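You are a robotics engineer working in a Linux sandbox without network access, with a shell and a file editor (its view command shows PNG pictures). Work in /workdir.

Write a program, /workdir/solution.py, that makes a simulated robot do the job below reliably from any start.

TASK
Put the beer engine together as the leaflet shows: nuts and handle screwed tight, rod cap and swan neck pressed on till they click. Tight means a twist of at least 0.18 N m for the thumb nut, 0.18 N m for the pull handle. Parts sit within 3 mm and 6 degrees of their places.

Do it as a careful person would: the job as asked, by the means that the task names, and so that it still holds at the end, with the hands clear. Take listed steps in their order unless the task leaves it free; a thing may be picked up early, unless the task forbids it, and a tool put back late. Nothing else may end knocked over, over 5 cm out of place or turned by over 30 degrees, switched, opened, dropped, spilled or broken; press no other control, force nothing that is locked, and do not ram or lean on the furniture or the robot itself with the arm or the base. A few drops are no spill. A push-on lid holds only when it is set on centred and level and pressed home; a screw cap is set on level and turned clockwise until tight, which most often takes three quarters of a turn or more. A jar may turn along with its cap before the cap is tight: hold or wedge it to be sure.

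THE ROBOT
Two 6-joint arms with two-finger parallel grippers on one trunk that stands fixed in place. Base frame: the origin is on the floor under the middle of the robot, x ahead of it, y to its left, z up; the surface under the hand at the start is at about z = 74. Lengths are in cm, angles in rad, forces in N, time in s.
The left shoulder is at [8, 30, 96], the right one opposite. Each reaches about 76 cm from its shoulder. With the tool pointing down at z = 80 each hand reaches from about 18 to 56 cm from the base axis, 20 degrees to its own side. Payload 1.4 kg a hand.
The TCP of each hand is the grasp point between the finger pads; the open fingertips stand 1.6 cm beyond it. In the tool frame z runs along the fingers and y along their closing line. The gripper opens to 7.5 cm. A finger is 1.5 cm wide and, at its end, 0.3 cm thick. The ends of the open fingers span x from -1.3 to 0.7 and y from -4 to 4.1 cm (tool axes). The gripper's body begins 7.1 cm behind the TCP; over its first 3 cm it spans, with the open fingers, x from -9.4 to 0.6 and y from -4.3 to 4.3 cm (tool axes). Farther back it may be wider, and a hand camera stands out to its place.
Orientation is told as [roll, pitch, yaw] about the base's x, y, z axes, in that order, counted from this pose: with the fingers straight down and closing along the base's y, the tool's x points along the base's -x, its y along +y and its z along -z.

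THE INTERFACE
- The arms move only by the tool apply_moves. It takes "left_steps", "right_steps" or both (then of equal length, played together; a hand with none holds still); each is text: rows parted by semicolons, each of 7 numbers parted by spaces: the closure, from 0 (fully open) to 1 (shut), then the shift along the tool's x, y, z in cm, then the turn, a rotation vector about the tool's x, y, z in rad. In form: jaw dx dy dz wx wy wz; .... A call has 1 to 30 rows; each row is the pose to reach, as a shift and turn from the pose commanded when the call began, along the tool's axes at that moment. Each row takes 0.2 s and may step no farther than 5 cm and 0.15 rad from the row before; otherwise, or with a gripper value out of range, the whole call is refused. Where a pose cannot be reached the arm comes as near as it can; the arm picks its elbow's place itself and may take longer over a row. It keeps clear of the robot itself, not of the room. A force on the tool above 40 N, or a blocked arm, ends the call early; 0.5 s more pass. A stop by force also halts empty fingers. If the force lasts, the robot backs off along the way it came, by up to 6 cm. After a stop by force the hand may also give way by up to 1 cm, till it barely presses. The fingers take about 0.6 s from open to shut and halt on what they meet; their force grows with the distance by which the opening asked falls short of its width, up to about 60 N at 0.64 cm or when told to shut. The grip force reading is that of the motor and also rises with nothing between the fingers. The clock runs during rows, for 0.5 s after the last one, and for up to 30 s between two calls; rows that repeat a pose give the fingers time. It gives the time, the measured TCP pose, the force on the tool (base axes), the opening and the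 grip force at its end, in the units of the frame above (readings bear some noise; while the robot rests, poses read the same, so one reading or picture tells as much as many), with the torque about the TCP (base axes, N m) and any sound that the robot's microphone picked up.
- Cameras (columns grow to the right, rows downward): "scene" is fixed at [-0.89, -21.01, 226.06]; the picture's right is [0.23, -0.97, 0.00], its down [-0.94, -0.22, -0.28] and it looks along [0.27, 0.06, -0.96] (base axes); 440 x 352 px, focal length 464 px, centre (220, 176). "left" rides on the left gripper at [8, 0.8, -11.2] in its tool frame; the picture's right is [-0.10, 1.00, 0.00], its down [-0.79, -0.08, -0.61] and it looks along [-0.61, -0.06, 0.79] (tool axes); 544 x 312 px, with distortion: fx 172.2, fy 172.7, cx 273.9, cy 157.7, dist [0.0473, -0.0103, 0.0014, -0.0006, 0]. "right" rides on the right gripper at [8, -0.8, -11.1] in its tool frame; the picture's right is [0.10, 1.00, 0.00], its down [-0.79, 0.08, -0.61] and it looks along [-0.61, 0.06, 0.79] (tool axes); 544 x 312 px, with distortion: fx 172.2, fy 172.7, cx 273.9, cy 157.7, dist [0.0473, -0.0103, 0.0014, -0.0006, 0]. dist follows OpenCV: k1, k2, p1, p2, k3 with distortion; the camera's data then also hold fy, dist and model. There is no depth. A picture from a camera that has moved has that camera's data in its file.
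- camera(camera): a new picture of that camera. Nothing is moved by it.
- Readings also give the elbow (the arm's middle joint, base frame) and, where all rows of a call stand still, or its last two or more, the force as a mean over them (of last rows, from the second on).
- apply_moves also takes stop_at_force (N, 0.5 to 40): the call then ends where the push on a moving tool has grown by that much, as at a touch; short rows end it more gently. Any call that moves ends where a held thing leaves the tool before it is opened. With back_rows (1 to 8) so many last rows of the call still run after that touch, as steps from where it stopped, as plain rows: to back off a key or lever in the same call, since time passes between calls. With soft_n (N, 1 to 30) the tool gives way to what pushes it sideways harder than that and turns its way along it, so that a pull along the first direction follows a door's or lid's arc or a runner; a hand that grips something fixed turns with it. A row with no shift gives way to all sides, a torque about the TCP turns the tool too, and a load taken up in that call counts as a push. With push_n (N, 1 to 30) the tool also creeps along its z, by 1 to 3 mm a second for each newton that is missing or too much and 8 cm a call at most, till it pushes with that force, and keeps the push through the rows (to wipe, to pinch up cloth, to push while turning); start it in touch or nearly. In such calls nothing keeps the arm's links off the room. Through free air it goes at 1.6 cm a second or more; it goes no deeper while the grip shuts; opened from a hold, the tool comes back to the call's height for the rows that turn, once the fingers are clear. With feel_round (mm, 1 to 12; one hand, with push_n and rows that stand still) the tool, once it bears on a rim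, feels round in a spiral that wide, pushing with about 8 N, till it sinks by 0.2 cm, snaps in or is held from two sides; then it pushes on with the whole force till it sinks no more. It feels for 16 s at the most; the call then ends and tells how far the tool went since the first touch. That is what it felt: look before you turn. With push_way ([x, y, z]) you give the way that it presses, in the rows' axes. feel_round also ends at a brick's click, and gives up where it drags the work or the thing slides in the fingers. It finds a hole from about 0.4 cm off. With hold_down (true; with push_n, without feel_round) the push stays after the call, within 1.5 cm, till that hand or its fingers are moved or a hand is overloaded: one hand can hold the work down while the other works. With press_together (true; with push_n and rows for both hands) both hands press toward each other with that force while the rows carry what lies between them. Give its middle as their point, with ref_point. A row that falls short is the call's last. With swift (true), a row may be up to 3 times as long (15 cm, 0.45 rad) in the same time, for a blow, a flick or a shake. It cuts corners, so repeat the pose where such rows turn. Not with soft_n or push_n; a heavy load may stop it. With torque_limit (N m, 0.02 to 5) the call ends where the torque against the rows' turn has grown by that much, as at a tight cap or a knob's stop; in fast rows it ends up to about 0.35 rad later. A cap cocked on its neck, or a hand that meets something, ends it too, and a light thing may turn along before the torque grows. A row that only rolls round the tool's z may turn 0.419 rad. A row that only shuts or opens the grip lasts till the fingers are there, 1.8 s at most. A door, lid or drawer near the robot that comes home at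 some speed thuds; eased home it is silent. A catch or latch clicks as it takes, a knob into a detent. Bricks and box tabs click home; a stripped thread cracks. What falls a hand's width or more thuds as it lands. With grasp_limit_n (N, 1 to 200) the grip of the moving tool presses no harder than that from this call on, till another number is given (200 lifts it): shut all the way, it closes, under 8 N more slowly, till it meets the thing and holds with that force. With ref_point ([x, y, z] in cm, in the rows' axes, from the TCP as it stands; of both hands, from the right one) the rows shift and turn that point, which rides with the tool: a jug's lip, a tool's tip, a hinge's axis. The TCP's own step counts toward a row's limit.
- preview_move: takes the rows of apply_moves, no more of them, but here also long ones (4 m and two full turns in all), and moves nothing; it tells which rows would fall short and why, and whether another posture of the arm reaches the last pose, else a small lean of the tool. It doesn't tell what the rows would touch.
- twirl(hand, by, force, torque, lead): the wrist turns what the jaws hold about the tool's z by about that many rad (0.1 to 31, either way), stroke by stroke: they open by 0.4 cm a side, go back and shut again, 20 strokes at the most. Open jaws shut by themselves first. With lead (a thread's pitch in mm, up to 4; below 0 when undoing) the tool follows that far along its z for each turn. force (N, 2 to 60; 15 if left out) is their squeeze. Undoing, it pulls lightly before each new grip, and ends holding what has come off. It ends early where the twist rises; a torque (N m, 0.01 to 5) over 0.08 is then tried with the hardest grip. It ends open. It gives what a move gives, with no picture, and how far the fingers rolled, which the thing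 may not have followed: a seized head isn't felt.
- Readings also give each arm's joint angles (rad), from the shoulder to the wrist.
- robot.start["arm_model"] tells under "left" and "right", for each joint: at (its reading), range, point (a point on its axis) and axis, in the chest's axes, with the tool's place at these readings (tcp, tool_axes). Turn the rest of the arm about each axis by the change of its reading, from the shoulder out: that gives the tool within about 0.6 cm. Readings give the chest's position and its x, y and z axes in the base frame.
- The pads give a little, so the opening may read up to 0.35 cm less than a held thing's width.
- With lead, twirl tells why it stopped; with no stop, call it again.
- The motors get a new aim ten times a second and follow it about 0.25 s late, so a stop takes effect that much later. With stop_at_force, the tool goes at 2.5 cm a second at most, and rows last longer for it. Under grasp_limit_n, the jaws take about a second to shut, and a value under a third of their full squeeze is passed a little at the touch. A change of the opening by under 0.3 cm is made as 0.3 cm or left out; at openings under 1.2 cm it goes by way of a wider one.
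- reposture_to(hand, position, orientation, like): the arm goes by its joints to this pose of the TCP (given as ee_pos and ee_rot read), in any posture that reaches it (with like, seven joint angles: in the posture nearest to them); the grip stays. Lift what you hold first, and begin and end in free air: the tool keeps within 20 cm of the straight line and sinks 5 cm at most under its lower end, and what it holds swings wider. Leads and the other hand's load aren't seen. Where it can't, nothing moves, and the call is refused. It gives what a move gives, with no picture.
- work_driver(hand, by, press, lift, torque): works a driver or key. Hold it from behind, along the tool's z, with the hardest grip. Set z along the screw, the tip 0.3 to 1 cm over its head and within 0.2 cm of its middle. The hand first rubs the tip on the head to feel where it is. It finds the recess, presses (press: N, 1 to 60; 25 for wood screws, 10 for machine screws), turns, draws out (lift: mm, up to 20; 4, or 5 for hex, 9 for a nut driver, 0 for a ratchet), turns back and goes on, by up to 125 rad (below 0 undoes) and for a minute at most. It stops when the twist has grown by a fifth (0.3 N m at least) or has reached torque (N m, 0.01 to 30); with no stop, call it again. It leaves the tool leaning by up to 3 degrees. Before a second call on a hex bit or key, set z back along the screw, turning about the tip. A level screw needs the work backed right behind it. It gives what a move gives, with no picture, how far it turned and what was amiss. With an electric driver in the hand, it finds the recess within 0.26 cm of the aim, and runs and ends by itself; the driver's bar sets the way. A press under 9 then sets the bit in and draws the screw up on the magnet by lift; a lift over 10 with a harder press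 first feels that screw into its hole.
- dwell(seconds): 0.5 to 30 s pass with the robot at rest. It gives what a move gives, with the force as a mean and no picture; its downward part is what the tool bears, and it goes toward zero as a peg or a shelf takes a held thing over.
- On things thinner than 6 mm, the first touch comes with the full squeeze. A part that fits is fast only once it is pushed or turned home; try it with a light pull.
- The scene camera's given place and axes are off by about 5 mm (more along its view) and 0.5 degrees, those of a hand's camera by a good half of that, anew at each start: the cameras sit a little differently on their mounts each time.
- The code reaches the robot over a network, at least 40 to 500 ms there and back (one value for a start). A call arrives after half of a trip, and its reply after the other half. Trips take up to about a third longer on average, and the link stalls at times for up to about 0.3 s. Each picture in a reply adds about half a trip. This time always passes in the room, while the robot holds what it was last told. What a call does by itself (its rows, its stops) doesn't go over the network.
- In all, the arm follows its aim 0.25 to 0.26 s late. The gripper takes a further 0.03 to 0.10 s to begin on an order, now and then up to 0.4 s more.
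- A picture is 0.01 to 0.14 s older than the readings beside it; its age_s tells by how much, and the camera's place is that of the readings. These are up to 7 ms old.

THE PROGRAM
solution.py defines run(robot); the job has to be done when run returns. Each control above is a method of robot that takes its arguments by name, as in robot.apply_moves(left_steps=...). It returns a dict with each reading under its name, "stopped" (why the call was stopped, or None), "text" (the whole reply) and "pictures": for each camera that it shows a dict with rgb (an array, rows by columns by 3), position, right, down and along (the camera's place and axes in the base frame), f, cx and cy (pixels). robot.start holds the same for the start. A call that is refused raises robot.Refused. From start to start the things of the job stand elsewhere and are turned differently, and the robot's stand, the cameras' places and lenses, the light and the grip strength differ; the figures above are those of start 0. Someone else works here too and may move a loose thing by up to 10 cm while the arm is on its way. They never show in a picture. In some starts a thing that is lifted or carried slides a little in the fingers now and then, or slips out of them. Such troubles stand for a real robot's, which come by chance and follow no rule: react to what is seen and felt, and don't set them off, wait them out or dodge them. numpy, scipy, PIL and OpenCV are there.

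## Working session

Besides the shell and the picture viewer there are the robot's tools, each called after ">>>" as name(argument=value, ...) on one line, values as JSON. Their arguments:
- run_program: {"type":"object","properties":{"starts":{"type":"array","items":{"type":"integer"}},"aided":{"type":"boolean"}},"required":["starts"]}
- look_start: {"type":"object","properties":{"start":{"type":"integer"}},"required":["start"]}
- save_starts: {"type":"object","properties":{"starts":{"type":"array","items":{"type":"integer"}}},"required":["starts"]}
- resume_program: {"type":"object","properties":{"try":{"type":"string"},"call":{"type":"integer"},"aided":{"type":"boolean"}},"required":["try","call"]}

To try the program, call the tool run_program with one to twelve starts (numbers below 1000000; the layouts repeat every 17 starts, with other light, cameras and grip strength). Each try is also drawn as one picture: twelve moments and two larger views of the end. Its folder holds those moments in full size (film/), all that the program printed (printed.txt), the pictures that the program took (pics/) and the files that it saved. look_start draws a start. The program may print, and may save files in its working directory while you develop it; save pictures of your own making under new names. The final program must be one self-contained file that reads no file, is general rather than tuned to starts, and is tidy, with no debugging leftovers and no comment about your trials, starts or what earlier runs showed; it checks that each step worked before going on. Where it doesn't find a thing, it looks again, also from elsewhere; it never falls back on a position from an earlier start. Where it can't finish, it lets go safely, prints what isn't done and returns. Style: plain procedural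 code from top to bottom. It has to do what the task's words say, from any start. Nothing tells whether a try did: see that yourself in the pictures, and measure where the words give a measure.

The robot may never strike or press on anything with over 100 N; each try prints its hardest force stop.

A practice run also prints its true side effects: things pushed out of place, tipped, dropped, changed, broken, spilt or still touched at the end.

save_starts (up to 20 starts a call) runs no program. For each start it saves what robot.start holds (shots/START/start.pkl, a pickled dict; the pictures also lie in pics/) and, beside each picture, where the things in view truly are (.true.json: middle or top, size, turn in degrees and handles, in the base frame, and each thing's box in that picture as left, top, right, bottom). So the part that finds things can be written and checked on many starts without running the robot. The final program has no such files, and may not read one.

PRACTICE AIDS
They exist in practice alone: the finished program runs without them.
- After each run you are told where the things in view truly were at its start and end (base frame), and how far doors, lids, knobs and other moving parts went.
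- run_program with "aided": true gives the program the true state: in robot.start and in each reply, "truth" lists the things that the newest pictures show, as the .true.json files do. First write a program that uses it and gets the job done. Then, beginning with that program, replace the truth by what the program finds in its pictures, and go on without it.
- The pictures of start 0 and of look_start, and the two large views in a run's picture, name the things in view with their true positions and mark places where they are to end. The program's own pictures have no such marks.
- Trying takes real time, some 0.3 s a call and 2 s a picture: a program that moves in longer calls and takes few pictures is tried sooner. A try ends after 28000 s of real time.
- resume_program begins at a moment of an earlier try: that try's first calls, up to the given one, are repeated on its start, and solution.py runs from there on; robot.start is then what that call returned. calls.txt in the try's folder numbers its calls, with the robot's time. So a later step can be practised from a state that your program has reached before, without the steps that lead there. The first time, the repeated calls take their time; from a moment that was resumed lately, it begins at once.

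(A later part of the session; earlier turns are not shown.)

```bash
cd /workdir && cat src/00_head.py src/72_find.py src/78_survey.py src/90_main.py
```

```text
"""Assembles the beer engine of the leaflet with two arms and their hand cameras.

Lengths are in cm, poses are 4 x 4 matrices, and "the engine frame" has its origin on the
table under the boss, x toward the post and y away from the name plate.
"""
from types import SimpleNamespace

import cv2
import numpy as np
from scipy.sparse.csgraph import dijkstra
from scipy.spatial.transform import Rotation

TABLE = 74.0
DEG = np.pi / 180
EX, EY, EZ = np.eye(3)


# ---------------------------------------------------------------- poses

def turn(vector):
    """Rotation matrices of one or many rotation vectors."""
    return Rotation.from_rotvec(vector).as_matrix()


def pose(place=(0, 0, 0), axes=np.eye(3)):
    """One or many poses from places and rotation matrices."""
    place, axes = np.asarray(place, float), np.asarray(axes, float)
    out = np.zeros(np.broadcast_shapes(place.shape[:-1], axes.shape[:-2]) + (4, 4))
    out[..., :3, :3], out[..., :3, 3], out[..., 3, 3] = axes, place, 1
    return out


def shift(x=0.0, y=0.0, z=0.0):
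    return pose((x, y, z))


def spin(axis, angle):
    """One or many poses that only turn about an axis through the origin."""
    return pose(axes=turn(np.multiply.outer(angle, axis)))


def inverse(T):
    axes = np.swapaxes(T[..., :3, :3], -1, -2)
    return pose(-(axes @ T[..., :3, 3:])[..., 0], axes)


def carry(T, points):
    """Points (n x 3) taken through one or many poses."""
    return np.asarray(points) @ np.swapaxes(T[..., :3, :3], -1, -2) + T[..., None, :3, 3]


def twist(step):
    """The pose of a shift and a rotation vector, given as six numbers."""
    step = np.asarray(step, float)
    return pose(step[..., :3], turn(step[..., 3:]))


def untwist(T):
    return np.concatenate([T[..., :3, 3], Rotation.from_matrix(T[..., :3, :3]).as_rotvec()], -1)


def between(A, B, share):
    """Poses on the straight way from A to B."""
    return A @ twist(np.multiply.outer(share, untwist(inverse(A) @ B)))


def unit(v):
    return v / (np.linalg.norm(v, axis=-1, keepdims=True) + 1e-12)


def length(v):
    return np.linalg.norm(v, axis=-1)


def upright_to(direction):
    """The shortest rotation that takes z to the direction."""
    axis = np.cross(EZ, unit(direction))
    angle = np.arctan2(length(axis), unit(direction)[2])
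    return turn(angle * (unit(axis) if length(axis) > 1e-9 else EX))


def heading(T):
    return np.arctan2(T[1, 0], T[0, 0])


def wrap(angle):
    return (angle + np.pi) % (2 * np.pi) - np.pi


# ---------------------------------------------------------------- finding things

# How each colour looks against the table, as means and spreads of: log red over green, log blue over
# green, log brightness, and how busy the picture is. Grey is the table itself.
TINTS = np.array([
    [0.03, -0.01, 0.36, 0.6, 0.02, 0.02, 0.24, 0.3],
    [0.90, -0.22, -0.45, 0.8, 0.18, 0.12, 0.35, 0.25],
    [-0.40, 0.50, -0.38, 0.8, 0.15, 0.15, 0.35, 0.25],
    [-0.02, -0.23, -0.40, 0.8, 0.13, 0.1, 0.42, 0.2],
    [0.28, -0.65, -0.60, 0.7, 0.08, 0.2, 0.35, 0.3],
    [0.06, -0.01, -1.10, 0.4, 0.06, 0.06, 0.3, 0.35],
    [0.05, -0.02, -0.28, 0.75, 0.05, 0.04, 0.3, 0.18],
    [-0.04, 0.0, -0.08, 0.25, 0.018, 0.015, 0.2, 0.25],
    [0.21, -0.31, 0.08, 0.4, 0.03, 0.04, 0.25, 0.35],
    [0.51, -0.13, -0.68, 0.4, 0.1, 0.05, 0.2, 0.35],
    [0.0, 0.0, 0.0, 0.1, 0.013, 0.015, 0.15, 0.2],
    [0.1, -0.1, 0.0, 0.4, 0.2, 0.2, 0.6, 0.4]], "f4")
TABLE_GRID = np.array([(x, y, TABLE) for x in np.arange(19, 98, 1.0) for y in np.arange(-74, 74, 1.0)])
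DIRECTIONS = unit(np.array([p for p in np.ndindex(6, 6, 6) if {0, 5} & set(p)]) - 2.5)


def read_colours(views, *without):
    """Notes in each view how far it sees, and for each pixel the chance that something unknown of each colour is there."""
    middle = TABLE_GRID[np.all(np.abs(TABLE_GRID[:, :2] - (52, 0)) < (26, 54), 1)]
    for view in views:
        pixels = np.stack(np.meshgrid(*(np.arange(1.5, n + 2, 4) for n in view.size)), -1)
        rays = cv2.undistortPoints(((pixels - view.centre) / view.focal).reshape(-1, 1, 2), np.eye(3), view.dist)[:, 0]
        known = gather([(cover(view, *without), np.eye(4)), world.table])
        hits = first_hits(known, view.T[:3, 3], carry(view.T, unit(np.column_stack([rays, np.ones(len(rays))]))), 0.2)
        view.depth = hits.min(0).reshape(pixels.shape[:2]) + 0.4
        behind = np.where(np.isinf(view.depth), MOTLEY, known.colour[hits.argmin(0)].reshape(view.depth.shape))
        behind = behind.repeat(4, 0).repeat(4, 1)[:view.size[1], :view.size[0], None]
        u, v, weight = pixels_of(view, middle + 0.3 * EZ)
        tone = np.log(view.rgb + 8)
        tone -= np.median(tone[v, u][weight > 0] if weight.any() else tone[0], 0)
        looks = np.dstack([tone[..., ::2] - tone[..., 1:2], tone.mean(2), cv2.GaussianBlur(length(view.slant), (0, 0), 1.5)])
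        odds = np.dstack([(1 + np.sum(((looks - row[:4]) / row[4:]) ** 2, 2) / 8) ** -6 / row[4:].prod() for row in TINTS])
        explained = (behind == np.arange(len(TINTS))) | (behind == MOTLEY) | (behind != GREY) & (np.arange(len(TINTS)) == STEEL)
        view.odds = (odds / odds.sum(2, keepdims=True) * np.where(explained, 0.25, 1)).astype("f2")


def table_top(low, high):
    return shape([], unseen=box(low[0], high[0], low[1], high[1], -2, 0, GREY)), shift(z=TABLE)


def find_table(views):
    """The table's top, as a shape and its pose."""
    grey = sum(likeness(views, TABLE_GRID[:, None] + 0.3 * EZ, [colour]) for colour in (GREY, GLASS))
    grey = cv2.morphologyEx((grey > 0.25).reshape(-1, 148).astype("u1"), cv2.MORPH_OPEN, np.ones((5, 5)))
    low, high = np.percentile(TABLE_GRID[grey.ravel() > 0], [0.5, 99.5], 0)
    return table_top(low - 4, high + 4)


def pixels_of(view, points):
    """The columns and rows of points in a view, and how well it shows them."""
    pixels, far = project(view, points), length(points - view.T[:3, 3])
    u, v = np.moveaxis(np.clip(pixels + 0.5, 0, view.size - 1).astype(int), -1, 0)
    return u, v, inside(view, pixels) * (view.depth[v // 4, u // 4] > far) * view.focal[0] / far


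def likeness(views, points, colours):
    """For each set of points, from 0 to 1, how well the views show the given colours there."""
    votes, seen = 0, 3.0 * len(colours)
    for view in views:
        u, v, weight = pixels_of(view, points)
        votes, seen = votes + np.sum(weight * view.odds[v, u, colours], -1), seen + weight.sum(-1)
    return votes / seen


def sketch(body):
    """Points that fill a shape, their colours, and for each direction some of the edges that show from there."""
    chance, bulk = np.random.default_rng(0), body.size.prod(1) ** 0.7
    solids = chance.choice(len(bulk), 400, p=bulk / bulk.sum())
    points = carry(body.T[solids], chance.uniform(-1, 1, (400, 1, 3)) * body.size[solids, None])[:, 0]
    apart, aspects = distances(body, points), []
    within = np.flatnonzero(apart.min(0) < 0)[:32]
    for eye in 80 * DIRECTIONS:
        places, tangents, real = outline(body, eye)
        shown = np.flatnonzero(real & (first_hits(body, eye, places, -0.02).min(0) > 0.9996))
        aspects.append(np.vstack([(places + along * tangents)[shown[np.arange(48) * len(shown) // 48]] for along in (0, 0.1)]))
    return SimpleNamespace(points=points[within], colours=body.colour[apart.argmin(0)[within]], aspects=np.float32(aspects))


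def appeal(views, drawn, poses, blur):
    """For each pose of a sketch, how its colours stand out from the ground round it, and how well its edges fit."""
    poses = poses.astype("f4")
    spots = carry(poses, drawn.points.astype("f4"))
    outward = (spots - spots.mean(1, keepdims=True))[:, :16] * np.float32([1, 1, 0])
    ground = spots[:, :16] + 0.3 * outward + unit(outward) * (1.2 + 0.6 * length(outward).mean(1))[:, None, None]
    ground[..., 2] = spots[..., 2].min(1, keepdims=True) + 0.2
    shown = np.array([pixels_of(view, spots[:, :4])[2].mean(1) for view in views])
    shown *= shown >= np.sort(shown, 0)[-7:][0]
    sums = np.zeros((2, len(poses)))
    for view, weights in zip(views, shown):
        i = np.flatnonzero(weights)
        sums[0, i] += weights[i] * (likeness([view], spots[i], drawn.colours) - 0.7 * likeness([view], ground[i], drawn.colours[:16]))
        if blur and len(i):
            facing = np.argmax(carry(inverse(poses[i]), [view.T[:3, 3]])[:, 0] @ DIRECTIONS.T, 1)
            points = carry(poses[i], drawn.aspects[facing])
            pixels, further = np.split(project(view, points), 2, 1)
            fitting = agreement(view, pixels, unit(further - pixels)[..., ::-1] * np.float32([1, -1]), blur)
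            sums[1, i] += weights[i] * np.mean(fitting * (pixels_of(view, points[:, :48])[2] > 0), 1)
    return np.maximum(sums / (shown.sum(0) + 3), 0)


def peaks(scores, marks, apart, count):
    """The indices of the best scores, of which each has its marks apart from those of all better ones."""
    chosen, left = [], np.argsort(-scores)[:3000]
    while len(chosen) < count and len(left):
        chosen.append(left[0])
        left = left[length(marks[left] - marks[left[0]]).max(1) > apart]
    return chosen


def guesses(views, thing, grid=TABLE_GRID):
    """The poses of a thing, at rest on the table or on a slab, that suit the views best."""
    drawn, around, chance = sketch(thing.shape), gather(scenery(thing)), np.random.default_rng(0)
    slabs = subset(around, around.size[:, :2].min(1) > 5)
    rests = thing.kind.rests if thing.kind else np.eye(4)[None]
    rests = pose(-carry(rests, drawn.points).mean(1) * (1, 1, 0)) @ rests
    size = drawn.points.std(0).max()
    probes = [(0, 0, 0), (0, 0, 3), (0 if thing.kind and len(thing.kind.spins) > 2 else 3, 0, 0)]
    places, yaws, resting = grid, chance.uniform(0, 7, len(grid)), np.maximum(chance.integers(-2, len(rests), len(grid)), 0)
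    for blur, count, reach, swing in ((0, 150, 0.5, 9), (2.5, 150, 0.4, 0.9), (2, 100, 0.4, 0.5), (1.5, 50, 0.25, 0.25),
                                      (1, 20, 0.12, 0.1), (0.7, 6, 0, 0)):
        poses = pose(places + np.outer(gaps(slabs, places[:, None] + EZ, 0) < 0, 2.03 * EZ)) @ spin(EZ, yaws) @ rests[resting]
        colour, edges = appeal(views, drawn, poses, blur)
        buried = gaps(around, carry(poses, drawn.points[:10]).reshape(-1, 1, 3), 0, 0.1).reshape(-1, 10) < 0.05
        merit = (colour + 0.02) ** 0.6 * (edges + 0.03) * np.where(resting, 0.8, 1) * (0.5 - buried.mean(1))
        best = peaks(merit, carry(poses, probes) if blur else places[:, None], 0.9 + 0.15 * size, count)
        parents = np.resize(best, 1500 + 20 * count)
        new = np.arange(len(parents)) >= len(best)
        places = places[parents] + chance.normal(0, reach * (0.7 + 0.2 * size), (len(new), 3)) * np.outer(new, (1, 1, 0))
        yaws = yaws[parents] + new * chance.normal(0, swing / max(size, 1), len(new))
        resting = np.where(new & (chance.random(len(new)) < (0.1 if blur else 0.6)), chance.integers(len(rests), size=len(new)),
                           resting[parents])
    return poses[best]


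def examine(views, thing, poses, play=(0.3, 0.3, 0.1, 0, 0, 0.08)):
    """Fits a thing near each of the poses, best first. The merit tells how well edges and colours bear a fit out."""
    drawn, fits = sketch(thing.shape), []
    for T in poses:
        points = carry(T, drawn.points)
        near = sorted(views, key=lambda view: -pixels_of(view, points)[2].mean())[:6]
        found = fit([(view, cover(view, thing)) for view in near], thing.shape, T, pose(points.mean(0)), play, 3)
        found.colour = appeal(near, drawn, found.T[None], 0)[0, 0]
        found.merit = found.score * min(4 * found.colour + 0.1, 1.3) ** 0.3
        fits.append(found)
    return sorted(fits, key=lambda found: -found.merit)


# ---------------------------------------------------------------- surveying the table

def new_thing(name, body, T, sunk=0):
    """A thing on the table. A part comes free by its lift, and may lean by about so many radians."""
    return SimpleNamespace(name=name, shape=body, T=T, kind=KINDS.get(name), placed=False, sure=True, failures=[], doubts=0,
                           lift=(sunk + 2.5) * EZ, lean=0.025 if sunk else 0.008)


UNSEEN = new_thing("unseen things", shape([], unseen=box(15, 100, -90, 90, TABLE, 96, GLASS)
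                                          + box(66, 100, -90, 90, TABLE, 101, GLASS)), np.eye(4))


def picture_from(arm, tools):
    """A list with a picture from the first of the tool poses that the arm finds a way to, or an empty one."""
    for tool in tools:
        rows = route(arm, tool, OPEN)
        if rows is not None:
            arm.jaw = 0.0
            follow(arm, rows)
            return [look(arm)]
    return []


def table_views(arm):
    """Pictures that together show all of the arm's half of the table from near by."""
    cells = np.array([(x, SIDE[arm.side] * y, TABLE) for x in range(21, 80, 5) for y in range(0, 68, 5)])
    foci = cells[world.chance.permutation(len(cells))[:12]]
    tools, eyes = (np.concatenate(column) for column in zip(*(
        viewpoints(arm, focus, (27, 31, 36, 44), (45, 60, 74, 88), obstacles(arm=arm)) for focus in foci)))
    shown = in_picture(arm, tools, cells) * (30 / length(eyes[:, None] - cells)) ** 3
    views, covered = [], np.zeros(len(cells))
    for _ in range(7):
        gain = (1 - np.exp(-shown)) @ np.exp(-1.5 * covered) * (1 - 0.002 * pace(tools, now(arm)))
        views += picture_from(arm, tools[np.argsort(-gain)[:24:6]])
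        covered += shown[pace(tools, now(arm)).argmin()]
        shown[length(eyes - (now(arm) @ arm.mount)[:3, 3]) < 7] = 0
    return views


def close_views(part):
    """Pictures of a part from near by and from several sides."""
    focus = centre_of(part)[:3, 3]
    arm, views = world.arms[int(focus[1] < 0)], []
    park(other(arm))
    tools, eyes = viewpoints(arm, focus, (16, 20, 25, 32), (20, 35, 50, 65), obstacles(arm=arm))
    hiding = gather(scenery(part))
    worth = np.array([0.1 + (first_hits(hiding, eye, focus[None], 0.4).min() > 0.95) for eye in eyes]) / length(eyes - focus) ** 2
    for _ in range(3):
        views += picture_from(arm, tools[np.argsort(-worth)[:24:6]])
        worth *= length(unit(eyes - focus) - unit((now(arm) @ arm.mount)[:3, 3] - focus))
    return views


def survey(pictures_of):
    """Takes pictures with each arm in turn, keeping above anything that may stand on the table."""
    world.things.append(UNSEEN)
    try:
        views = [view for arm in world.arms if park(other(arm)) for view in pictures_of(arm)]
        park(world.arms[-1])
        return views
    finally:
        world.things = [thing for thing in world.things if thing is not UNSEEN]


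def learn_from(views):
    """Calibrates the arms by views, and puts each view where it was truly taken from."""
    for view in views * 2:
        sight_engine(view)
        calibrate()
    for view in views:
        arm = view.arm
        view.tool = tool_at(arm, joints(arm.side, view.read) + arm.offsets)
        view.T, view.hands[0] = view.tool @ arm.mount, (view.hands[0][0], view.tool)
        locate(view, CAMERA_PLAY)


def find_large(views, name, body):
    """The best fit of a large thing that stands on the table."""
    thing = new_thing(name, body, None)
    return examine(views, thing, guesses(views, thing)[:4], (0.7, 0.7, 0, 0, 0, 0.04))[0]


def rank(views, part, poses):
    """Puts a part at the best fit near the poses, and notes whether another way of lying fits nearly as well."""
    fits = examine(views, part, poses)
    for found in fits:
        found.merit *= 1 if found.T[2, :3] @ part.kind.rests[0, 2, :3] > 0.95 else 0.8
    best = max(fits, key=lambda found: found.merit)
    axes = slice(2 if len(part.kind.spins) > 1 else 0, 3)
    rivals = [found.merit for found in fits if np.abs(found.T - best.T)[:3, axes].max() > 0.4]
    part.T, part.merit, part.sure = best.T, best.merit, best.merit > 1.25 * max(rivals + [0.18])
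    return fits


def look_closer(part, fits):
    """Checks the places of the fits from near by, till one of them shows the part."""
    middles = carry(np.array([found.T for found in fits]), [part.kind.middle])
    for i in peaks(np.array([found.merit for found in fits]), middles, 5, 3):
        part.T = fits[i].T
        views = close_views(part)
        if views:
            read_colours(views, part)
            grid = TABLE_GRID[length((TABLE_GRID - middles[i])[:, :2]) < 5]
            rank(views, part, [part.T, *guesses(views, part, np.repeat(grid, 8, 0))])
            if part.merit > 0.16:
                part.sure = True
                return


def find_things(views):
    """Finds the table, what stands on it, and the parts."""
    read_colours(views)
    world.table = find_table(views)
    read_colours(views)
    for name, body, held in HOLDERS:
        found = find_large(views, name, merge([(body, np.eye(4))] + [(KINDS[part].shape, at) for part, at, _ in held]))
        if found.score < 0.2:
            raise Trouble(f"the {name} is not in sight")
        world.things.append(new_thing(name, body, found.T))
        world.things += [new_thing(part, KINDS[part].shape, found.T @ at, sunk) for part, at, sunk in held]
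    for name, shown, room in BYSTANDERS:
        found = find_large(views, name, shown)
        if found.score > 0.2:
            world.things.append(new_thing(name, room, found.T))
    loose = []
    for name in LOOSE_PARTS:
        if len(loose) in (0, 4, 9):
            read_colours(views)
        part = new_thing(name, KINDS[name].shape, None)
        loose.append((part, rank(views, part, guesses(views, part))))
        world.things.append(part)
    for part, fits in loose:
        if not part.sure:
            look_closer(part, fits)


def get_bearings():
    """Finds the engine, calibrates the arms by it, and finds all the other things."""
    world.engine, world.things, world.table = shift(z=-TABLE), [], table_top((17, -76), (100, 76))
    world.errors, world.doubt, world.sightings = np.zeros(36), np.eye(36), {}
    for arm in world.arms:
        glide(arm, shift(z=max(102 - arm.read[2, 3], 0)) @ now(arm), 3)
    views = survey(table_views)
    for arm in world.arms:
        find_mount(arm, [view for view in views if view.arm is arm])
    read_colours(views)
    world.engine = world.guess = find_large(views, "engine", BASE).T
    views += survey(lambda arm: engine_views(arm, 4, (24, 30, 37), (30, 42, 55, 68)))
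    learn_from(views)
    if min(sum(seer is arm for seer, _, _ in world.sightings.values()) for arm in world.arms) < 4:
        raise Trouble("the engine is not in sight")
    find_things(views)
    for arm in world.arms:
        park(other(arm))
        learn_from(engine_views(arm, 3, (22, 30, 40), (10, 20)))


# ---------------------------------------------------------------- the job

def fetch(part, step):
    """Takes a part in a grip that can bring it to its seat, putting it down and gripping it anew where needed."""
    for _ in range(4):
        calibrate()
        move = plan_move(part, step)
        take(part, move)
        if move.final:
            return
        put_down(part, move)
    raise Trouble(f"no grip brings the {part.name} to its place")


def is_home(part, step, found):
    """Whether a fit shows a part on its seat."""
    off = inverse(world.engine @ step.seat) @ found.T
    return found.score > 0.1 and length(off[:3, 3]) < 0.5 and off[2, 2] > np.cos(9 * DEG)


def recover(part, step):
    """After a mishap, draws the hands back. A part in the hand gets a second try; any other is looked for."""
    for arm in world.arms:
        free_hand(arm)
    if any(arm.load for arm in world.arms):
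        part.failures.append(part.move)
        if sum(move is part.move for move in part.failures) > 1:
            lay_aside(part, part.move)
    else:
        for arm in world.arms:
            park(arm)
        find_again(part, step)


def carry_out(step, part):
    """Does one step of the leaflet and checks it, with several attempts."""
    part.seat, step.support = step.seat, named(step.on)
    for attempt in range(9):
        try:
            if attempt:
                recover(part, step)
            if not part.placed:
                if not any(arm.load for arm in world.arms):
                    fetch(part, step)
                bring(part, step, part.move)
                insert(part, step, part.move)
                step.finish(part, step, part.move)
                part.placed, part.T = True, part.T if step.fasten else world.engine @ step.seat
            if step.fasten:
                step.fasten(part)
            if not is_home(part, step, check_seat(part)):
                raise Trouble(f"the {part.name} is not on its seat")
            part.T = world.engine @ step.seat
            return
        except Trouble as trouble:
            print(f"{step.name}: {trouble}")
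    raise Trouble(f"the {step.name} could not be fitted")


def clear_hands():
    """Puts down whatever is still held and takes both arms away."""
    for action in (free_hand, lambda arm: arm.load and lay_aside(arm.load, arm.load.move), park):
        for arm in world.arms:
            try:
                action(arm)
            except Trouble as trouble:
                print(f"clearing the hands: {trouble}")


def begin(robot):
    world.robot, world.chance = robot, np.random.default_rng(0)
    world.arms = [new_arm(side, robot.start) for side in ("left", "right")]
    world.engine, world.things = shift(z=-TABLE), []
    world.errors, world.doubt, world.sightings = np.zeros(36), np.eye(36), {}


def run(robot):
    begin(robot)
    steps = list(STEPS)
    try:
        get_bearings()
        while steps:
            carry_out(steps[0], next(thing for thing in world.things if thing.name == steps[0].name and not thing.placed))
            steps.pop(0)
        print("The beer engine is put together.")
    except Trouble as trouble:
        print(f"Stopped, as {trouble}. Not fitted: {', '.join(step.name for step in steps)}.")
    clear_hands()
```

```bash
cd /workdir && cat src/80_handle.py src/85_seat.py
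```

```text
# ---------------------------------------------------------------- taking and carrying parts

CAMERA_PLAY = np.array([0.12, 0.12, 0.12, 0.004, 0.004, 0.004])
IN_HAND_PLAY = np.array([0.15, 0.04, 0.15, 0.015, 0.05, 0.015])
SEATED_PLAY = np.array([0.08, 0.08, 0.08, 0.006, 0.006, 0.015])


def centre_of(part):
    return pose(carry(part.T, [part.kind.middle])[0])


def sight(view, part, play, least):
    """Finds a resting part near where it is thought to be. A small miss is mostly the arm's own."""
    found = fit([(view, cover(view, part))], part.shape, part.T, centre_of(part), play, 5, True)
    if found.count > 20 and found.score < least * 0.6 ** part.doubts:
        part.doubts += 1
        raise Trouble(f"the {part.name} is not where it was")
    back = pose((carry(part.T, [part.kind.middle]) - carry(found.T, [part.kind.middle]))[0] * (0.7, 0.7, 1))
    part.T, view.T, view.arm.stand = back @ found.T, back @ view.T, back @ view.arm.stand
    return found


def take(part, move):
    """Looks at a part, grips it as planned and lifts it."""
    arm, wide = move.arm, min(move.width + 1.4, OPEN)
    arm.stand, relative = arm.base, inverse(part.T) @ move.take
    before = pose(move.approach) @ move.take
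    above = pose([(*(back * move.approach[:2]), up) for up in (7, 5, 3, 0) for back in (0, 0.6, 1.2)]) @ before
    travel(arm, above[np.argmax(ease(arm, above, wide, obstacles(), 1.5) > 0.5)], wide)
    found = sight(look(arm), part, (0.7, 0.7, 0.3, part.lean, part.lean, 0.1), 0.18)
    travel(arm, pose(move.approach) @ part.T @ relative)
    found = sight(look(arm), part, np.hstack([found.play, 0.06 * np.eye(6, 3)]), 0.15)
    arm.way_back = move.approach
    close = pose(0.2 * move.approach) @ part.T @ relative
    glide(arm, close, 0.9)
    learn_lag(arm, close, 0.7)
    sight(look(arm), part, np.hstack([found.play, 0.04 * np.eye(6, 3)]), 0.05)
    goal = part.T @ relative
    glide(arm, goal, 0.3)
    settle(arm, goal, 0.15, 1)
    set_jaws(arm, 0, grasp_limit_n=part.kind.squeeze)
    if not -0.45 < arm.width - move.width < 0.25:
        part.failures.append(move)
        raise Trouble(f"the hand shut to {arm.width} cm on the {part.name}")
    arm.load, part.in_hand, part.move, move.held = part, inverse(move.G), move, arm.width
    arm.way_back = part.lift
    glide(arm, pose(part.lift) @ goal, 1.2)
    arm.way_back, part.lift, part.lean, part.doubts = None, 2.5 * EZ, 0.008, 0


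def holds(arm):
    return arm.load is not None and arm.width > arm.load.move.held - min(0.5, 0.5 * arm.load.move.held)


def check_load(arm, view):
    """Finds how the part truly sits in the hand; it may have slid."""
    part = arm.load
    if not holds(arm):
        raise Trouble(f"the {part.name} slipped out of the hand")
    sights, T = [(view, cover(view, part))], view.tool @ part.in_hand
    found = fit(sights, part.shape, T, view.tool, IN_HAND_PLAY * (1, 1, 1, 1, 0.5, 1), 4, True)
    if found.score < 0.25:
        slid = fit(sights, part.shape, T, view.tool, IN_HAND_PLAY * (3, 1, 3, 1, 3, 1), 8, True)
        found = slid if slid.score > found.score + 0.1 else found
    part.in_hand = inverse(view.tool) @ found.T
    return found


def locate(view, play, *without):
    """Corrects where a view was taken from by the engine in it; without play, as a new sighting."""
    camera = sight_engine(view) if play is None else None
    hiding, body = landmark(view, *without)
    for doubt in [2.5 * CAMERA_PLAY] if play is None else [play, 2.5 * play]:
        if camera is None:
            found = fit([(view, hiding)], body, world.engine, pose(view.tool[:3, 3]), doubt, 4)
            camera = world.engine @ inverse(found.T) @ view.T if found.score > 0.27 and found.count > 50 else None
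    if camera is not None:
        view.T, view.tool = camera, camera @ inverse(view.arm.mount)
        view.hands[0] = view.hands[0][0], view.tool


def measure(arm, support=None, afresh=False, bearing=False):
    """Finds both hands, the held part and what it is to sit on, all against the engine, in two new pictures.

    A hand that bears on something bends away from its readings, so its calibration stays as it is.
    """
    part, views = arm.load, [look(arm), look(other(arm))]
    locate(views[0], None if afresh else CAMERA_PLAY * (1, 1, 2.5 if bearing else 1, 1, 1, 1))
    if afresh:
        locate(views[1], None)
    views[1].hands[1] = views[0].hands[0]
    part.T = fit([(view, cover(view, part)) for view in views], part.shape, views[0].tool @ part.in_hand, views[0].tool,
                 IN_HAND_PLAY * (2.2 if afresh else 1.5 if bearing else 0.7), 4, True).T
    frame = pose(part.T[:3, 3])

    def play(slot, T, doubt):
        out = np.zeros((6, 28))
        out[:, 6 * slot:6 * slot + 6] = untwist(inverse(frame) @ moved(frame, T, 1e-3 * np.diag(doubt))).T / 1e-3
        return out

    cameras = [play(slot, view.tool, 0.5 * CAMERA_PLAY) for slot, view in enumerate(views)]
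    bodies = [(part, cameras[0] + play(2, views[0].tool, 0.6 * IN_HAND_PLAY))]
    if support:
        bodies.append((support, play(3, centre_of(support), SEATED_PLAY)))
    pairs, columns = [], iter(np.eye(28)[24:])
    for view, camera in zip(views, cameras):
        pairs.append((view, *landmark(view, support), world.engine, -camera))
        pairs += [(view, cover(view, thing), thing.shape, thing.T,
                   own - camera + np.outer(ray_play(view, thing.shape, thing.T, frame), next(columns)))
                  for thing, own in bodies]
    found = refine(pairs, frame, np.zeros(28), (2.5, 1.6, 1.4))
    for view, camera in zip(views, cameras):
        view.tool = moved(view.tool, frame, camera @ found.x)
        view.T = view.tool @ view.arm.mount
        if not bearing:
            view.arm.stand = view.tool @ inverse(now(view.arm)) @ view.arm.stand
    for thing, own in bodies:
        thing.T = moved(thing.T, frame, own @ found.x)
    part.in_hand = inverse(views[0].tool) @ part.T
    found.views = views
    return found


def put_down(part, move):
    """Sets the held part on the table and lets go."""
    arm = move.arm
    check_load(arm, look(arm))
    goal = move.place @ inverse(part.in_hand)
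    travel(arm, shift(z=2) @ goal)
    glide(arm, shift(z=0.5) @ goal)
    settle(arm, shift(z=0.5) @ goal, 0.12, 1)
    glide(arm, shift(z=-0.1) @ goal, 0.3)
    let_go(arm, move, 1.2)
    part.T = move.place


def lay_aside(part, move):
    """Puts the held part on the table, wherever the present grip allows."""
    places, steady = table_places(part)
    score, tools, backs = stands(move.arm, part, places, inverse(part.in_hand)[None], np.array([move.width]), 2.5 * EZ, 1.2, 3)
    if score.max() <= 0:
        raise Trouble(f"the {part.name} cannot be put down")
    best = (score * steady).argmax()
    move.place, move.back = tools[best, 0] @ part.in_hand, backs[best, 0]
    put_down(part, move)


def let_go(arm, move, wider):
    arm.load, arm.way_back = None, move.back
    set_jaws(arm, min(move.width + wider, OPEN))
    back_off(arm)


def back_off(arm):
    """Draws the hand away from what its fingers are round."""
    way, arm.way_back = arm.way_back, None
    if way is not None:
        glide(arm, pose(way) @ now(arm), 1.0)


def free_hand(arm):
    """Draws a hand back from its work, and opens it first unless it holds its part."""
    if not holds(arm):
        arm.load = None
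        if arm.way_back is not None:
            set_jaws(arm, min(arm.width + 0.8, OPEN))
    back_off(arm)
    resync(arm)


# ---------------------------------------------------------------- seating parts

def named(name):
    return next((thing for thing in world.things if thing.name == name), None)


def target(step, move, gap):
    """The pose of the part when it is the gap short of its seat, for one or many gaps."""
    off = np.zeros(3)
    if step.support:
        off = (carry(step.support.T, [step.mate]) - carry(world.engine @ step.support.seat, [step.mate]))[0] * (1, 1, 0)
    return pose(off + np.multiply.outer(gap, way_out(step))) @ move.place


def hold_at(arm, place):
    """The tool pose that puts the held part at a pose."""
    return place @ inverse(arm.load.in_hand)


def gap_of(step, move, T=None):
    """How far a pose of the part is from the seat; without a pose, by the arm's readings."""
    T = now(move.arm) @ move.arm.load.in_hand if T is None else T
    return (T - move.place)[:3, 3] @ way_out(step)


def choose_stand(part, step, move):
    """Picks how the hand will stand at the seat, by how the part truly sits in it."""
    score, tools, backs = seat_stands(move.arm, part, step, inverse(part.in_hand)[None], np.array([move.width]))
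    if score.max() <= 0:
        raise Trouble(f"the {part.name} sits badly in the hand")
    move.place, move.back = tools[score.argmax(), 0] @ part.in_hand, backs[score.argmax(), 0]


def bring(part, step, move):
    """Carries the part to before its seat and posts the other hand as a watcher."""
    arm, first = move.arm, step.entries[0]
    check_load(arm, look(arm))
    arm.stand = arm.base
    choose_stand(part, step, move)
    places = target(step, move, [first, 0, first + 1.5])
    tools = hold_at(arm, places)
    travel(arm, tools[2])
    swept = [turned(tools[1], places[1], angle) for angle in np.arange(1, step.sweep, 5) * 5 * DEG]
    post_watcher(other(arm), part, places[:2], [*tools, pose(move.back) @ tools[1], *swept])
    check_load(arm, look(arm))
    measure(arm, step.support, afresh=True)


def line_up(step, move, gap, within=0.12, rounds=3):
    """Brings the held part straight before its seat, by what both cameras show.

    It always comes in along the way to the seat, so that the joints' friction acts as it will further on.
    """
    arm = move.arm
    for gain in (0.9, 0.6, 0.6, 0.6)[:rounds]:
        goals = hold_at(arm, target(step, move, gap + np.array([0.4, 0.25, 0.1, 0])))
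        send(arm, np.concatenate([straight(now(arm), goals[0], 0.8), goals]))
        learn_lag(arm, goals[-1], gain)
        measure(arm, step.support)
        error = miss(arm.load.T, target(step, move, gap))
        if length(np.cross(error[:3], way_out(step))) < within and length(error[3:]) < 0.025:
            return


def advance(step, move, gap, most, aside=(0, 0, 0)):
    """Moves the held part along its way until the readings put it at the gap, or the most force does not move it."""
    arm, way = move.arm, -way_out(step)
    soft, force, here = softness(arm, way), 0, gap_of(step, move)
    told, bearing = here, 0
    while here > gap + 0.08:
        goal = max(here - min(0.7, most * soft), gap)
        limit = most - (here - goal) / soft
        force, rows = min(force, limit), int(abs(told - goal) / 0.16) + 2
        send(arm, hold_at(arm, pose(aside) @ target(step, move, np.linspace(told, goal, rows)[1:])),
             np.outer(np.linspace(bearing, force, rows)[1:], way))
        gone, here, told, bearing = here - gap_of(step, move), gap_of(step, move), goal, force
        if gone < 0.1 and force > limit - 1:
            return
        force = max(force + 0.8 * (here - goal) / soft + 2.5 * (gone < 0.05), 0)


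def seen_gap(part, step, move):
    """Eases the push, which bends the arm, and measures the gap in new pictures."""
    if move.arm.bearing > 7:
        glide(move.arm, hold_at(move.arm, target(step, move, gap_of(step, move))))
    measure(move.arm, step.support, bearing=True)
    return gap_of(step, move, part.T)


def enter(part, step, move, entry):
    """Tries with light touches until the part has found the hole or peg that it meets at this gap."""
    line_up(step, move, entry + 0.3)
    for attempt in range(8):
        aside = np.cross(world.chance.normal(0, min(0.03 * attempt, 0.12), 3), way_out(step))
        advance(step, move, entry - 0.6, 7, aside)
        gap = seen_gap(part, step, move)
        if gap < max(entry - 0.25, step.home):
            return gap
        line_up(step, move, entry + 0.3, rounds=2)
    raise Trouble(f"the {part.name} does not find its way in")


def insert(part, step, move):
    """Leads the part past each place where it has to enter, and on till it is home; gives the gap that is left."""
    move.arm.way_back = (step.entries[0] + 1) * way_out(step)
    gap = enter(part, step, move, step.entries[0])
    for entry in step.entries[1:]:
        advance(step, move, entry + 0.7, 10)
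        gap = enter(part, step, move, entry)
    for most in (10, 18, 26):
        if gap > step.home:
            advance(step, move, gap_of(step, move) - gap - 0.15, most)
            gap = seen_gap(part, step, move)
    if gap > step.home:
        raise Trouble(f"the {part.name} does not go home")
    return gap


def check_seat(part):
    """Finds a part that was let go at its seat with both cameras; it may sit askew."""
    views = [look(arm) for arm in world.arms]
    for view in views:
        locate(view, CAMERA_PLAY, part)
    sights = [(view, cover(view, part)) for view in views]
    found = fit(sights, part.shape, part.T, part.T @ pose(part.kind.middle), (0.12, 0.12, 0.22, 0.03, 0.03, 0.03), 5, True)
    askew = fit(sights, part.shape, part.T, part.T, (0.25, 0.25, 0.5, 0.13, 0.13, 0.06), 8, True)
    found = askew if askew.score > found.score + 0.08 else found
    part.T, found.views = found.T, views
    return found
```

```bash
cd /workdir && cat src/86_finish.py src/88_steps.py src/60_robot.py
```

```text
# ---------------------------------------------------------------- making parts fast

PITCH, STROKE_LOSS, LOOSE, TIGHT = 0.1, 6 * DEG, 0.12, 0.3


def release(part, step, move):
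    """Eases the push on a seated part and lets go of it."""
    glide(move.arm, hold_at(move.arm, target(step, move, gap_of(step, move, part.T))))
    let_go(move.arm, move, step.wider)


def hook(part, step, move):
    """Draws the ring's low side against the boss, so that the high side drops past the boss's rim."""
    toward_low = unit(move.place[:3, 2] * (1, 1, 0))
    glide(move.arm, hold_at(move.arm, pose(-0.3 * toward_low) @ move.place), 0.1)
    let_go(move.arm, move, step.wider)


def press(part, step, move):
    """Presses the held part on, ever harder, until it clicks."""
    arm, way = move.arm, -way_out(step)
    goal = hold_at(arm, target(step, move, gap_of(step, move, part.T) - 0.2))
    for force in range(8, 36, 3):
        heard = send(arm, [goal] * 2, force * way)["text"].partition("heard:")[2]
        if "snap" in heard or "click" in heard:
            seen_gap(part, step, move)
            return release(part, step, move)
    raise Trouble(f"the {part.name} does not click")


def turned(T, axis, angle):
    """A pose after one or many clockwise turns about the z of the axis's frame."""
    return axis @ spin(EZ, -angle) @ inverse(axis) @ T


def hand_at(move, angle):
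    """The tool round a threaded part, after one or many clockwise turns."""
    return turned(move.place @ shift(z=0.15) @ move.G, move.place, angle)


def turning_arc(part, move):
    """The turns between which the open hand keeps clear."""
    turns = np.arange(-10, 76, 2.5) * DEG
    free = ease(move.arm, hand_at(move, turns), move.width + 0.7, obstacles(part))
    blocked = free < min(0.45, 0.8 * free[4])
    turns = turns[~blocked & (np.cumsum(blocked) == np.cumsum(blocked)[4])]
    return turns[0], max(turns[-1], turns[0] + 12 * DEG)


def start_thread(part, step, move):
    """Sets the held part on its thread, gives it a first turn and opens the hand round it."""
    arm = move.arm
    advance(step, move, gap_of(step, move) - 0.5, 8)
    tool = hold_at(arm, target(step, move, seen_gap(part, step, move)))
    move.place, move.held, arm.load, arm.way_back = target(step, move, 0), arm.width, None, move.back
    send(arm, turned(tool, move.place, np.arange(0, turning_arc(part, move)[1], 4 * DEG)))
    set_jaws(arm, move.width + 0.6)


def wind(part, move, way):
    """Turns a part by about this way down its thread, in light strokes; ends open."""
    sense, angle = np.sign(way), abs(way) / PITCH * 2 * np.pi
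    start, end = turning_arc(part, move)[::int(sense)]
    count = int(angle / (abs(end - start) - STROKE_LOSS)) + 1
    forth = np.linspace(start, start + sense * (angle / count + STROKE_LOSS), int(abs(end - start) / 0.14) + 2)
    stroke = np.r_[forth[-2::-1], start - 0.01 * sense, forth[1:], forth[-1] + 0.01 * sense]
    wide, shut = 1 - (move.width + 0.6) / OPEN, 1 - (move.held - 0.17) / OPEN
    jaws, each = np.r_[[wide] * (len(forth) - 1), [shut] * len(forth), wide], max(30 // len(stroke), 1)
    glide(move.arm, hand_at(move, forth[-1]))
    for done in range(0, count, each):
        repeats = min(each, count - done)
        send(move.arm, hand_at(move, np.tile(stroke, repeats)), jaws=np.tile(jaws, repeats), grasp_limit_n=200)
        learn_lag(move.arm, hand_at(move, stroke[-1]), 0.3)
    part.T = shift(z=-way) @ part.T


def thread_gap(part, move):
    """How far a part on its thread still is from its seat."""
    found = check_seat(part)
    off = inverse(move.place) @ found.T
    if found.score < 0.08 or length(off[:2, 3]) > 0.6 or off[2, 2] < np.cos(9 * DEG):
        raise Trouble(f"the {part.name} is not on its thread")
    part.T = move.place @ shift(z=off[2, 3])
    return off[2, 3]


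def run_down(part, move):
    """Turns a part down its thread until it is nearly seated."""
    gap = thread_gap(part, move)
    for _ in range(int(gap / 0.15) + 3):
        way = min(gap - LOOSE, 0.2)
        if way > 0.025:
            wind(part, move, way)
            gap = (gap - way + thread_gap(part, move)) / 2
    if gap > LOOSE + 0.2:
        raise Trouble(f"the {part.name} does not run down its thread")


def tighten(part, move, torque):
    """Turns a part with the hardest grip until it stands up to the torque right at the start of a stroke."""
    arm, (start, end) = move.arm, turning_arc(part, move)
    for _ in range(int(25 / (end - start)) + 3):
        glide(arm, hand_at(move, start))
        settle(arm, hand_at(move, start), 0.1, 1)
        set_jaws(arm, 0, grasp_limit_n=200)
        if arm.width < move.held - 0.5:
            raise Trouble(f"the hand missed the {part.name}")
        tight = send(arm, hand_at(move, start + np.arange(1, 6) * 1.2 * DEG), torque_limit=torque)["stopped"]
        if not tight:
            send(arm, hand_at(move, np.arange(start + 7 * DEG, end, 2 * DEG)[:30]), torque_limit=0.8 * torque)
        set_jaws(arm, move.width + 0.6)
        if tight:
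            return
    raise Trouble(f"the {part.name} does not get tight")


def leave(move):
    """Takes the open hand off a threaded part."""
    glide(move.arm, hand_at(move, 0))
    back_off(move.arm)
    resync(move.arm)


def reach_for(part, move):
    """Brings the open hand back round a threaded part, and the other hand to where it sees it."""
    arm, tool = move.arm, hand_at(move, 0)
    arm.stand = arm.base
    travel(arm, pose(move.back) @ tool, min(move.width + 0.8, OPEN))
    post_watcher(other(arm), part, part.T[None], [*hand_at(move, np.linspace(*turning_arc(part, move), 4)), now(arm)])
    arm.way_back = move.back
    for share, play in ((0.4, None), (0, CAMERA_PLAY)):
        view = look(arm)
        locate(view, play, part)
        arm.stand = view.tool @ inverse(now(arm)) @ arm.stand
        glide(arm, pose(share * move.back) @ tool, 0.7)
        learn_lag(arm, pose(share * move.back) @ tool, 0.7)


def screw(part, torque=0):
    """Runs a part down its thread, and tightens it if a torque is given; ends with the hand round it."""
    if part.move.arm.way_back is None:
        reach_for(part, part.move)
    run_down(part, part.move)
    if torque:
        tighten(part, part.move, torque)


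def screw_loosely(part):
    """Runs the first nut down to just above the head, which it would lever up if it bore on it alone."""
    screw(part)
    head = named("cylinder head")
    dip, head.T = -(inverse(world.engine) @ check_seat(head).T)[2, 1], world.engine @ head.seat
    if dip > 1.5 * DEG:
        wind(part, part.move, -0.8 * dip - 0.05)
    leave(part.move)


def screw_pair(part):
    """Makes the second nut snug, then tightens the first and the second in turn."""
    first = next(thing for thing in world.things if thing.name == part.name and thing is not part)
    for nut, torque in ((part, 0.4 * TIGHT), (first, TIGHT), (part, TIGHT)):
        screw(nut, torque)
        leave(nut.move)


def screw_tight(part):
    screw(part, TIGHT)
    leave(part.move)


# ---------------------------------------------------------------- the leaflet's steps

def new_step(name, seat, entries, home=0.25, finish=release, fasten=None, wider=0.7, on=None, mate=None,
             leans=np.eye(4)[None]):
    """A step puts a part on its seat, a pose in the engine frame, coming in along the seat's z.

    Entries are the distances from the seat at which it has to find a hole or a peg, and it is home when
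    it is that near. Where it goes onto another part, the mate is the point of that part which it meets.
    """
    return SimpleNamespace(name=name, seat=seat, entries=entries, home=home, finish=finish, fasten=fasten, wider=wider,
                           on=on, mate=mate, leans=leans, sweep=16 if fasten else 1)


def hinged(*degrees):
    """Leans about a part's near edge."""
    return shift(y=-2.8) @ spin(EX, np.array(degrees) * DEG) @ shift(y=2.8)


STEPS = [
    new_step("sealing ring", shift(z=2.07), [0.45], finish=hook, wider=0.6,
             leans=ROUND[::4] @ shift(0, -0.2, 1.53) @ spin(EX, 10 * DEG)),
    new_step("inlet poppet", shift(z=2.5), [1.02], wider=0.6),
    new_step("pump cylinder", shift(z=2.57), [0.95], wider=0.8),
    new_step("piston", shift(z=3.78), [6.3], 0.35, wider=0.8, on="pump cylinder", mate=(0, 0, 7.5)),
    new_step("cylinder head", shift(z=9.76), [6.0, 2.49], wider=0.8),
    new_step("thumb nut", shift(0, STUD, 11.31), [1.3], 0.95, start_thread, screw_loosely),
    new_step("thumb nut", shift(0, -STUD, 11.31), [1.3], 0.95, start_thread, screw_pair),
    new_step("gland bush", shift(z=10.32), [5.48, 3.18, 0.98], on="piston", mate=(0, 0, 11)),
    new_step("rocker arm", shift(POST, 0, 13.56), [2.35], 0.3),
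    new_step("rod cap", shift(z=14.62), [1.2], 0.8, press, on="piston", mate=(0, 0, 11.9)),
    new_step("pivot pin", shift(POST, 2.39, 14.74) @ SIDEWAYS, [4.35]),
    new_step("drip catcher", shift(TRAY, 0, 2.07), [0.62], leans=hinged(0, 5, 10, 15, 20)),
    new_step("swan neck", shift(OUTLET, 0, 10.76), [1.57], 0.8, press, wider=0.8, on="cylinder head", mate=(OUTLET, 0, 2.5)),
    new_step("pump clip", shift(POST, 0, 15.91), [2.78, 1.14], 0.35, on="rocker arm", mate=(0, 0, 3.5),
             leans=np.concatenate([hinged(0, 3) @ spin(EZ, yaw * DEG) for yaw in (-3, 0, 3)])),
    new_step("pull handle", shift(POST, 0, 17.12), [1.57], 1.0, start_thread, screw_tight, on="rocker arm", mate=(0, 0, 5)),
]


# ---------------------------------------------------------------- the robot

STIFFNESS = np.array([350, 330, 300, 12, 12, 12])
world = SimpleNamespace()


class Trouble(Exception):
    """A step did not go as planned."""


def new_arm(side, start):
    """An arm's record. Its true joints are the read ones plus offsets, and its true base is the stand."""
    read = read_pose(start, side)
    told = inverse(read) @ prepare(start["pictures"][side]).T
    return SimpleNamespace(side=side, read=read, home=read, aim=read, lag=np.zeros(6), jaw=0.0, width=OPEN, load=None,
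                           synced=9, bearing=0, way_back=None, told=told, mount=told, offsets=np.zeros(6),
                           base=np.eye(4), stand=np.eye(4), balls=hand_balls(told))


def read_pose(reply, side):
    return pose(reply[side + "_ee_pos"], Rotation.from_euler("xyz", reply[side + "_ee_rot"]).as_matrix() @ DOWN)


def other(arm):
    return world.arms[arm.side == "left"]


def angles(arm, T):
    """The true joint angles that put the tool at true poses."""
    return joints(arm.side, inverse(arm.stand) @ T)


def tool_at(arm, q):
    return arm.stand @ links(arm.side, q)[-1]


def now(arm):
    """The true pose of the tool."""
    return tool_at(arm, joints(arm.side, arm.read) + arm.offsets)


def slack(arm, q):
    """How far true joint angles are from the ends of their ranges; negative out of reach."""
    q = q - arm.offsets
    return np.nan_to_num(np.minimum(q - LOWEST, HIGHEST - q).min(-1), nan=-1)


def miss(A, B):
    """The shift and turn, in base axes, that take the pose A to B."""
    return np.r_[B[:3, 3] - A[:3, 3], Rotation.from_matrix(B[:3, :3] @ A[:3, :3].T).as_rotvec()]


def call(name, **arguments):
    try:
        reply = getattr(world.robot, name)(**arguments)
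    except world.robot.Refused as refusal:
        raise Trouble(f"the robot refused: {refusal}")
    for arm in world.arms:
        if arm.side + "_ee_pos" in reply:
            arm.read, arm.width = read_pose(reply, arm.side), reply[arm.side + "_width"]
            arm.force, arm.torque = np.array(reply[arm.side + "_force"]), np.array(reply[arm.side + "_torque"])
    return reply


def play_rows(arm, aims, jaws=None, **options):
    """Runs the commanded pose through the aims, and the jaws through their closures if given; gives the last reply."""
    chain = np.concatenate([arm.aim[None], aims])
    steps = untwist(inverse(chain[:-1]) @ chain[1:])
    counts = np.maximum(length(steps[:, :3]) / 4.9, length(steps[:, 3:]) / 0.147).astype(int) + 1
    aims = np.concatenate([between(A, B, np.arange(1, n + 1) / n) for A, B, n in zip(chain, chain[1:], counts)])
    jaws = np.repeat(np.broadcast_to(arm.jaw if jaws is None else jaws, len(counts)), counts)
    for batch in np.array_split(np.arange(len(aims)), (len(aims) + 29) // 30):
        rows = np.column_stack([jaws[batch], untwist(inverse(arm.aim) @ aims[batch])])
        text = "; ".join(" ".join(f"{v:.5f}" for v in row) for row in rows)
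        reply = call("apply_moves", **{arm.side + "_steps": text}, **options)
        arm.aim, arm.jaw = aims[batch[-1]], jaws[batch[-1]]
        if reply["stopped"] or "out of reach" in reply["text"]:
            arm.aim, arm.lag, arm.synced = arm.read, np.zeros(6), 0
            if reply["stopped"] and not ("torque_limit" in options and "torque" in reply["stopped"]):
                raise Trouble(f"the {arm.side} arm {reply['stopped']}")
            break
    return reply


def wind_up(arm, q, force):
    """How far the soft joints must be told beyond their angles to give a force at the tool."""
    frames = links(arm.side, q)
    axes = np.stack([frame[:, :3, :3] @ axis for frame, axis in zip(frames, JOINT_AXES)], 1)
    levers = (frames[-1][:, None, :3, 3] - np.stack([frame[:, :3, 3] for frame in frames[:-1]], 1)) / 100
    return np.sum(axes * np.cross(levers, np.reshape(force, (-1, 1, 3))), -1) / STIFFNESS


def softness(arm, way):
    """How far the joints let the tool fall short for each newton that it pushes along the way."""
    q = angles(arm, now(arm))[None]
    return (tool_at(arm, q + wind_up(arm, q, way)) - tool_at(arm, q))[0, :3, 3] @ way


def send(arm, poses, force=(0, 0, 0), **options):
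    """Runs the tool through true poses, a row for each, bearing on what it touches with the force."""
    q = angles(arm, np.reshape(poses, (-1, 4, 4))) - arm.offsets
    if np.isnan(q).any():
        raise Trouble(f"the {arm.side} arm cannot reach")
    q += wind_up(arm, q, force + (arm.load.kind.weight if arm.load else 0) * EZ)
    arm.bearing = length(np.reshape(force, (-1, 3))[-1])
    aims = links(arm.side, q)[-1]
    return play_rows(arm, pose(aims[:, :3, 3] + arm.lag[:3], turn(arm.lag[3:]) @ aims[:, :3, :3]), **options)


def resync(arm):
    """With the tool at rest in free air, learns anew where the robot was told to go after a stop."""
    if arm.synced < 4:
        arm.synced += 1
        arm.aim = between(arm.aim, arm.read, 1 / arm.synced)


def straight(A, B, step):
    """Poses on the straight way from A to B, at most the step apart."""
    way = miss(A, B)
    n = int(max(length(way[:3]), 15 * length(way[3:])) / step) + 1
    return between(A, B, np.arange(1, n + 1) / n)


def glide(arm, T, step=1.5, **options):
    return send(arm, straight(now(arm), T, step), **options)


def learn_lag(arm, T, gain):
    """Notes by how much the tool came to rest off the pose, to make up for it in the moves that follow."""
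    most = np.repeat([1.2, 0.04], 3)
    arm.lag = np.clip(arm.lag + gain * miss(now(arm), T), -most, most)


def settle(arm, T, within=0.06, rounds=2):
    """Takes up the joints' friction and sag until the readings put the tool at the pose."""
    for _ in range(rounds):
        error = miss(now(arm), T)
        if length(error[:3]) < within and length(error[3:]) < within / 8:
            break
        learn_lag(arm, T, 0.7)
        send(arm, T)


def set_jaws(arm, width, **options):
    arm.jaw = float(np.clip(1 - width / OPEN, 0, 1))
    return play_rows(arm, arm.aim[None], **options)


def arm_body(arm, T=None):
    """The solids of a hand and of its arm, with the tool at T or where it stands."""
    T = now(arm) if T is None else T
    limbs = [s for c, r in zip(*limb_balls(arm, angles(arm, T))) for s in disc(r, -0.8 * r, 0.8 * r, BLACK, pose(c))]
    return [(shape([], unseen=hand_solids(arm.width, arm.mount)), T), (shape([], unseen=limbs), np.eye(4))]


def look(arm, picture=None):
    """A new picture of the hand's camera, at its calibrated place."""
    view = prepare(picture or call("camera", camera=arm.side)["pictures"][arm.side])
    arm.read = view.read = view.T @ inverse(arm.told)
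    view.arm, view.tool = arm, now(arm)
    view.T = view.tool @ arm.mount
    view.hands = arm_body(arm)[:1] + arm_body(other(arm))
    return view
```

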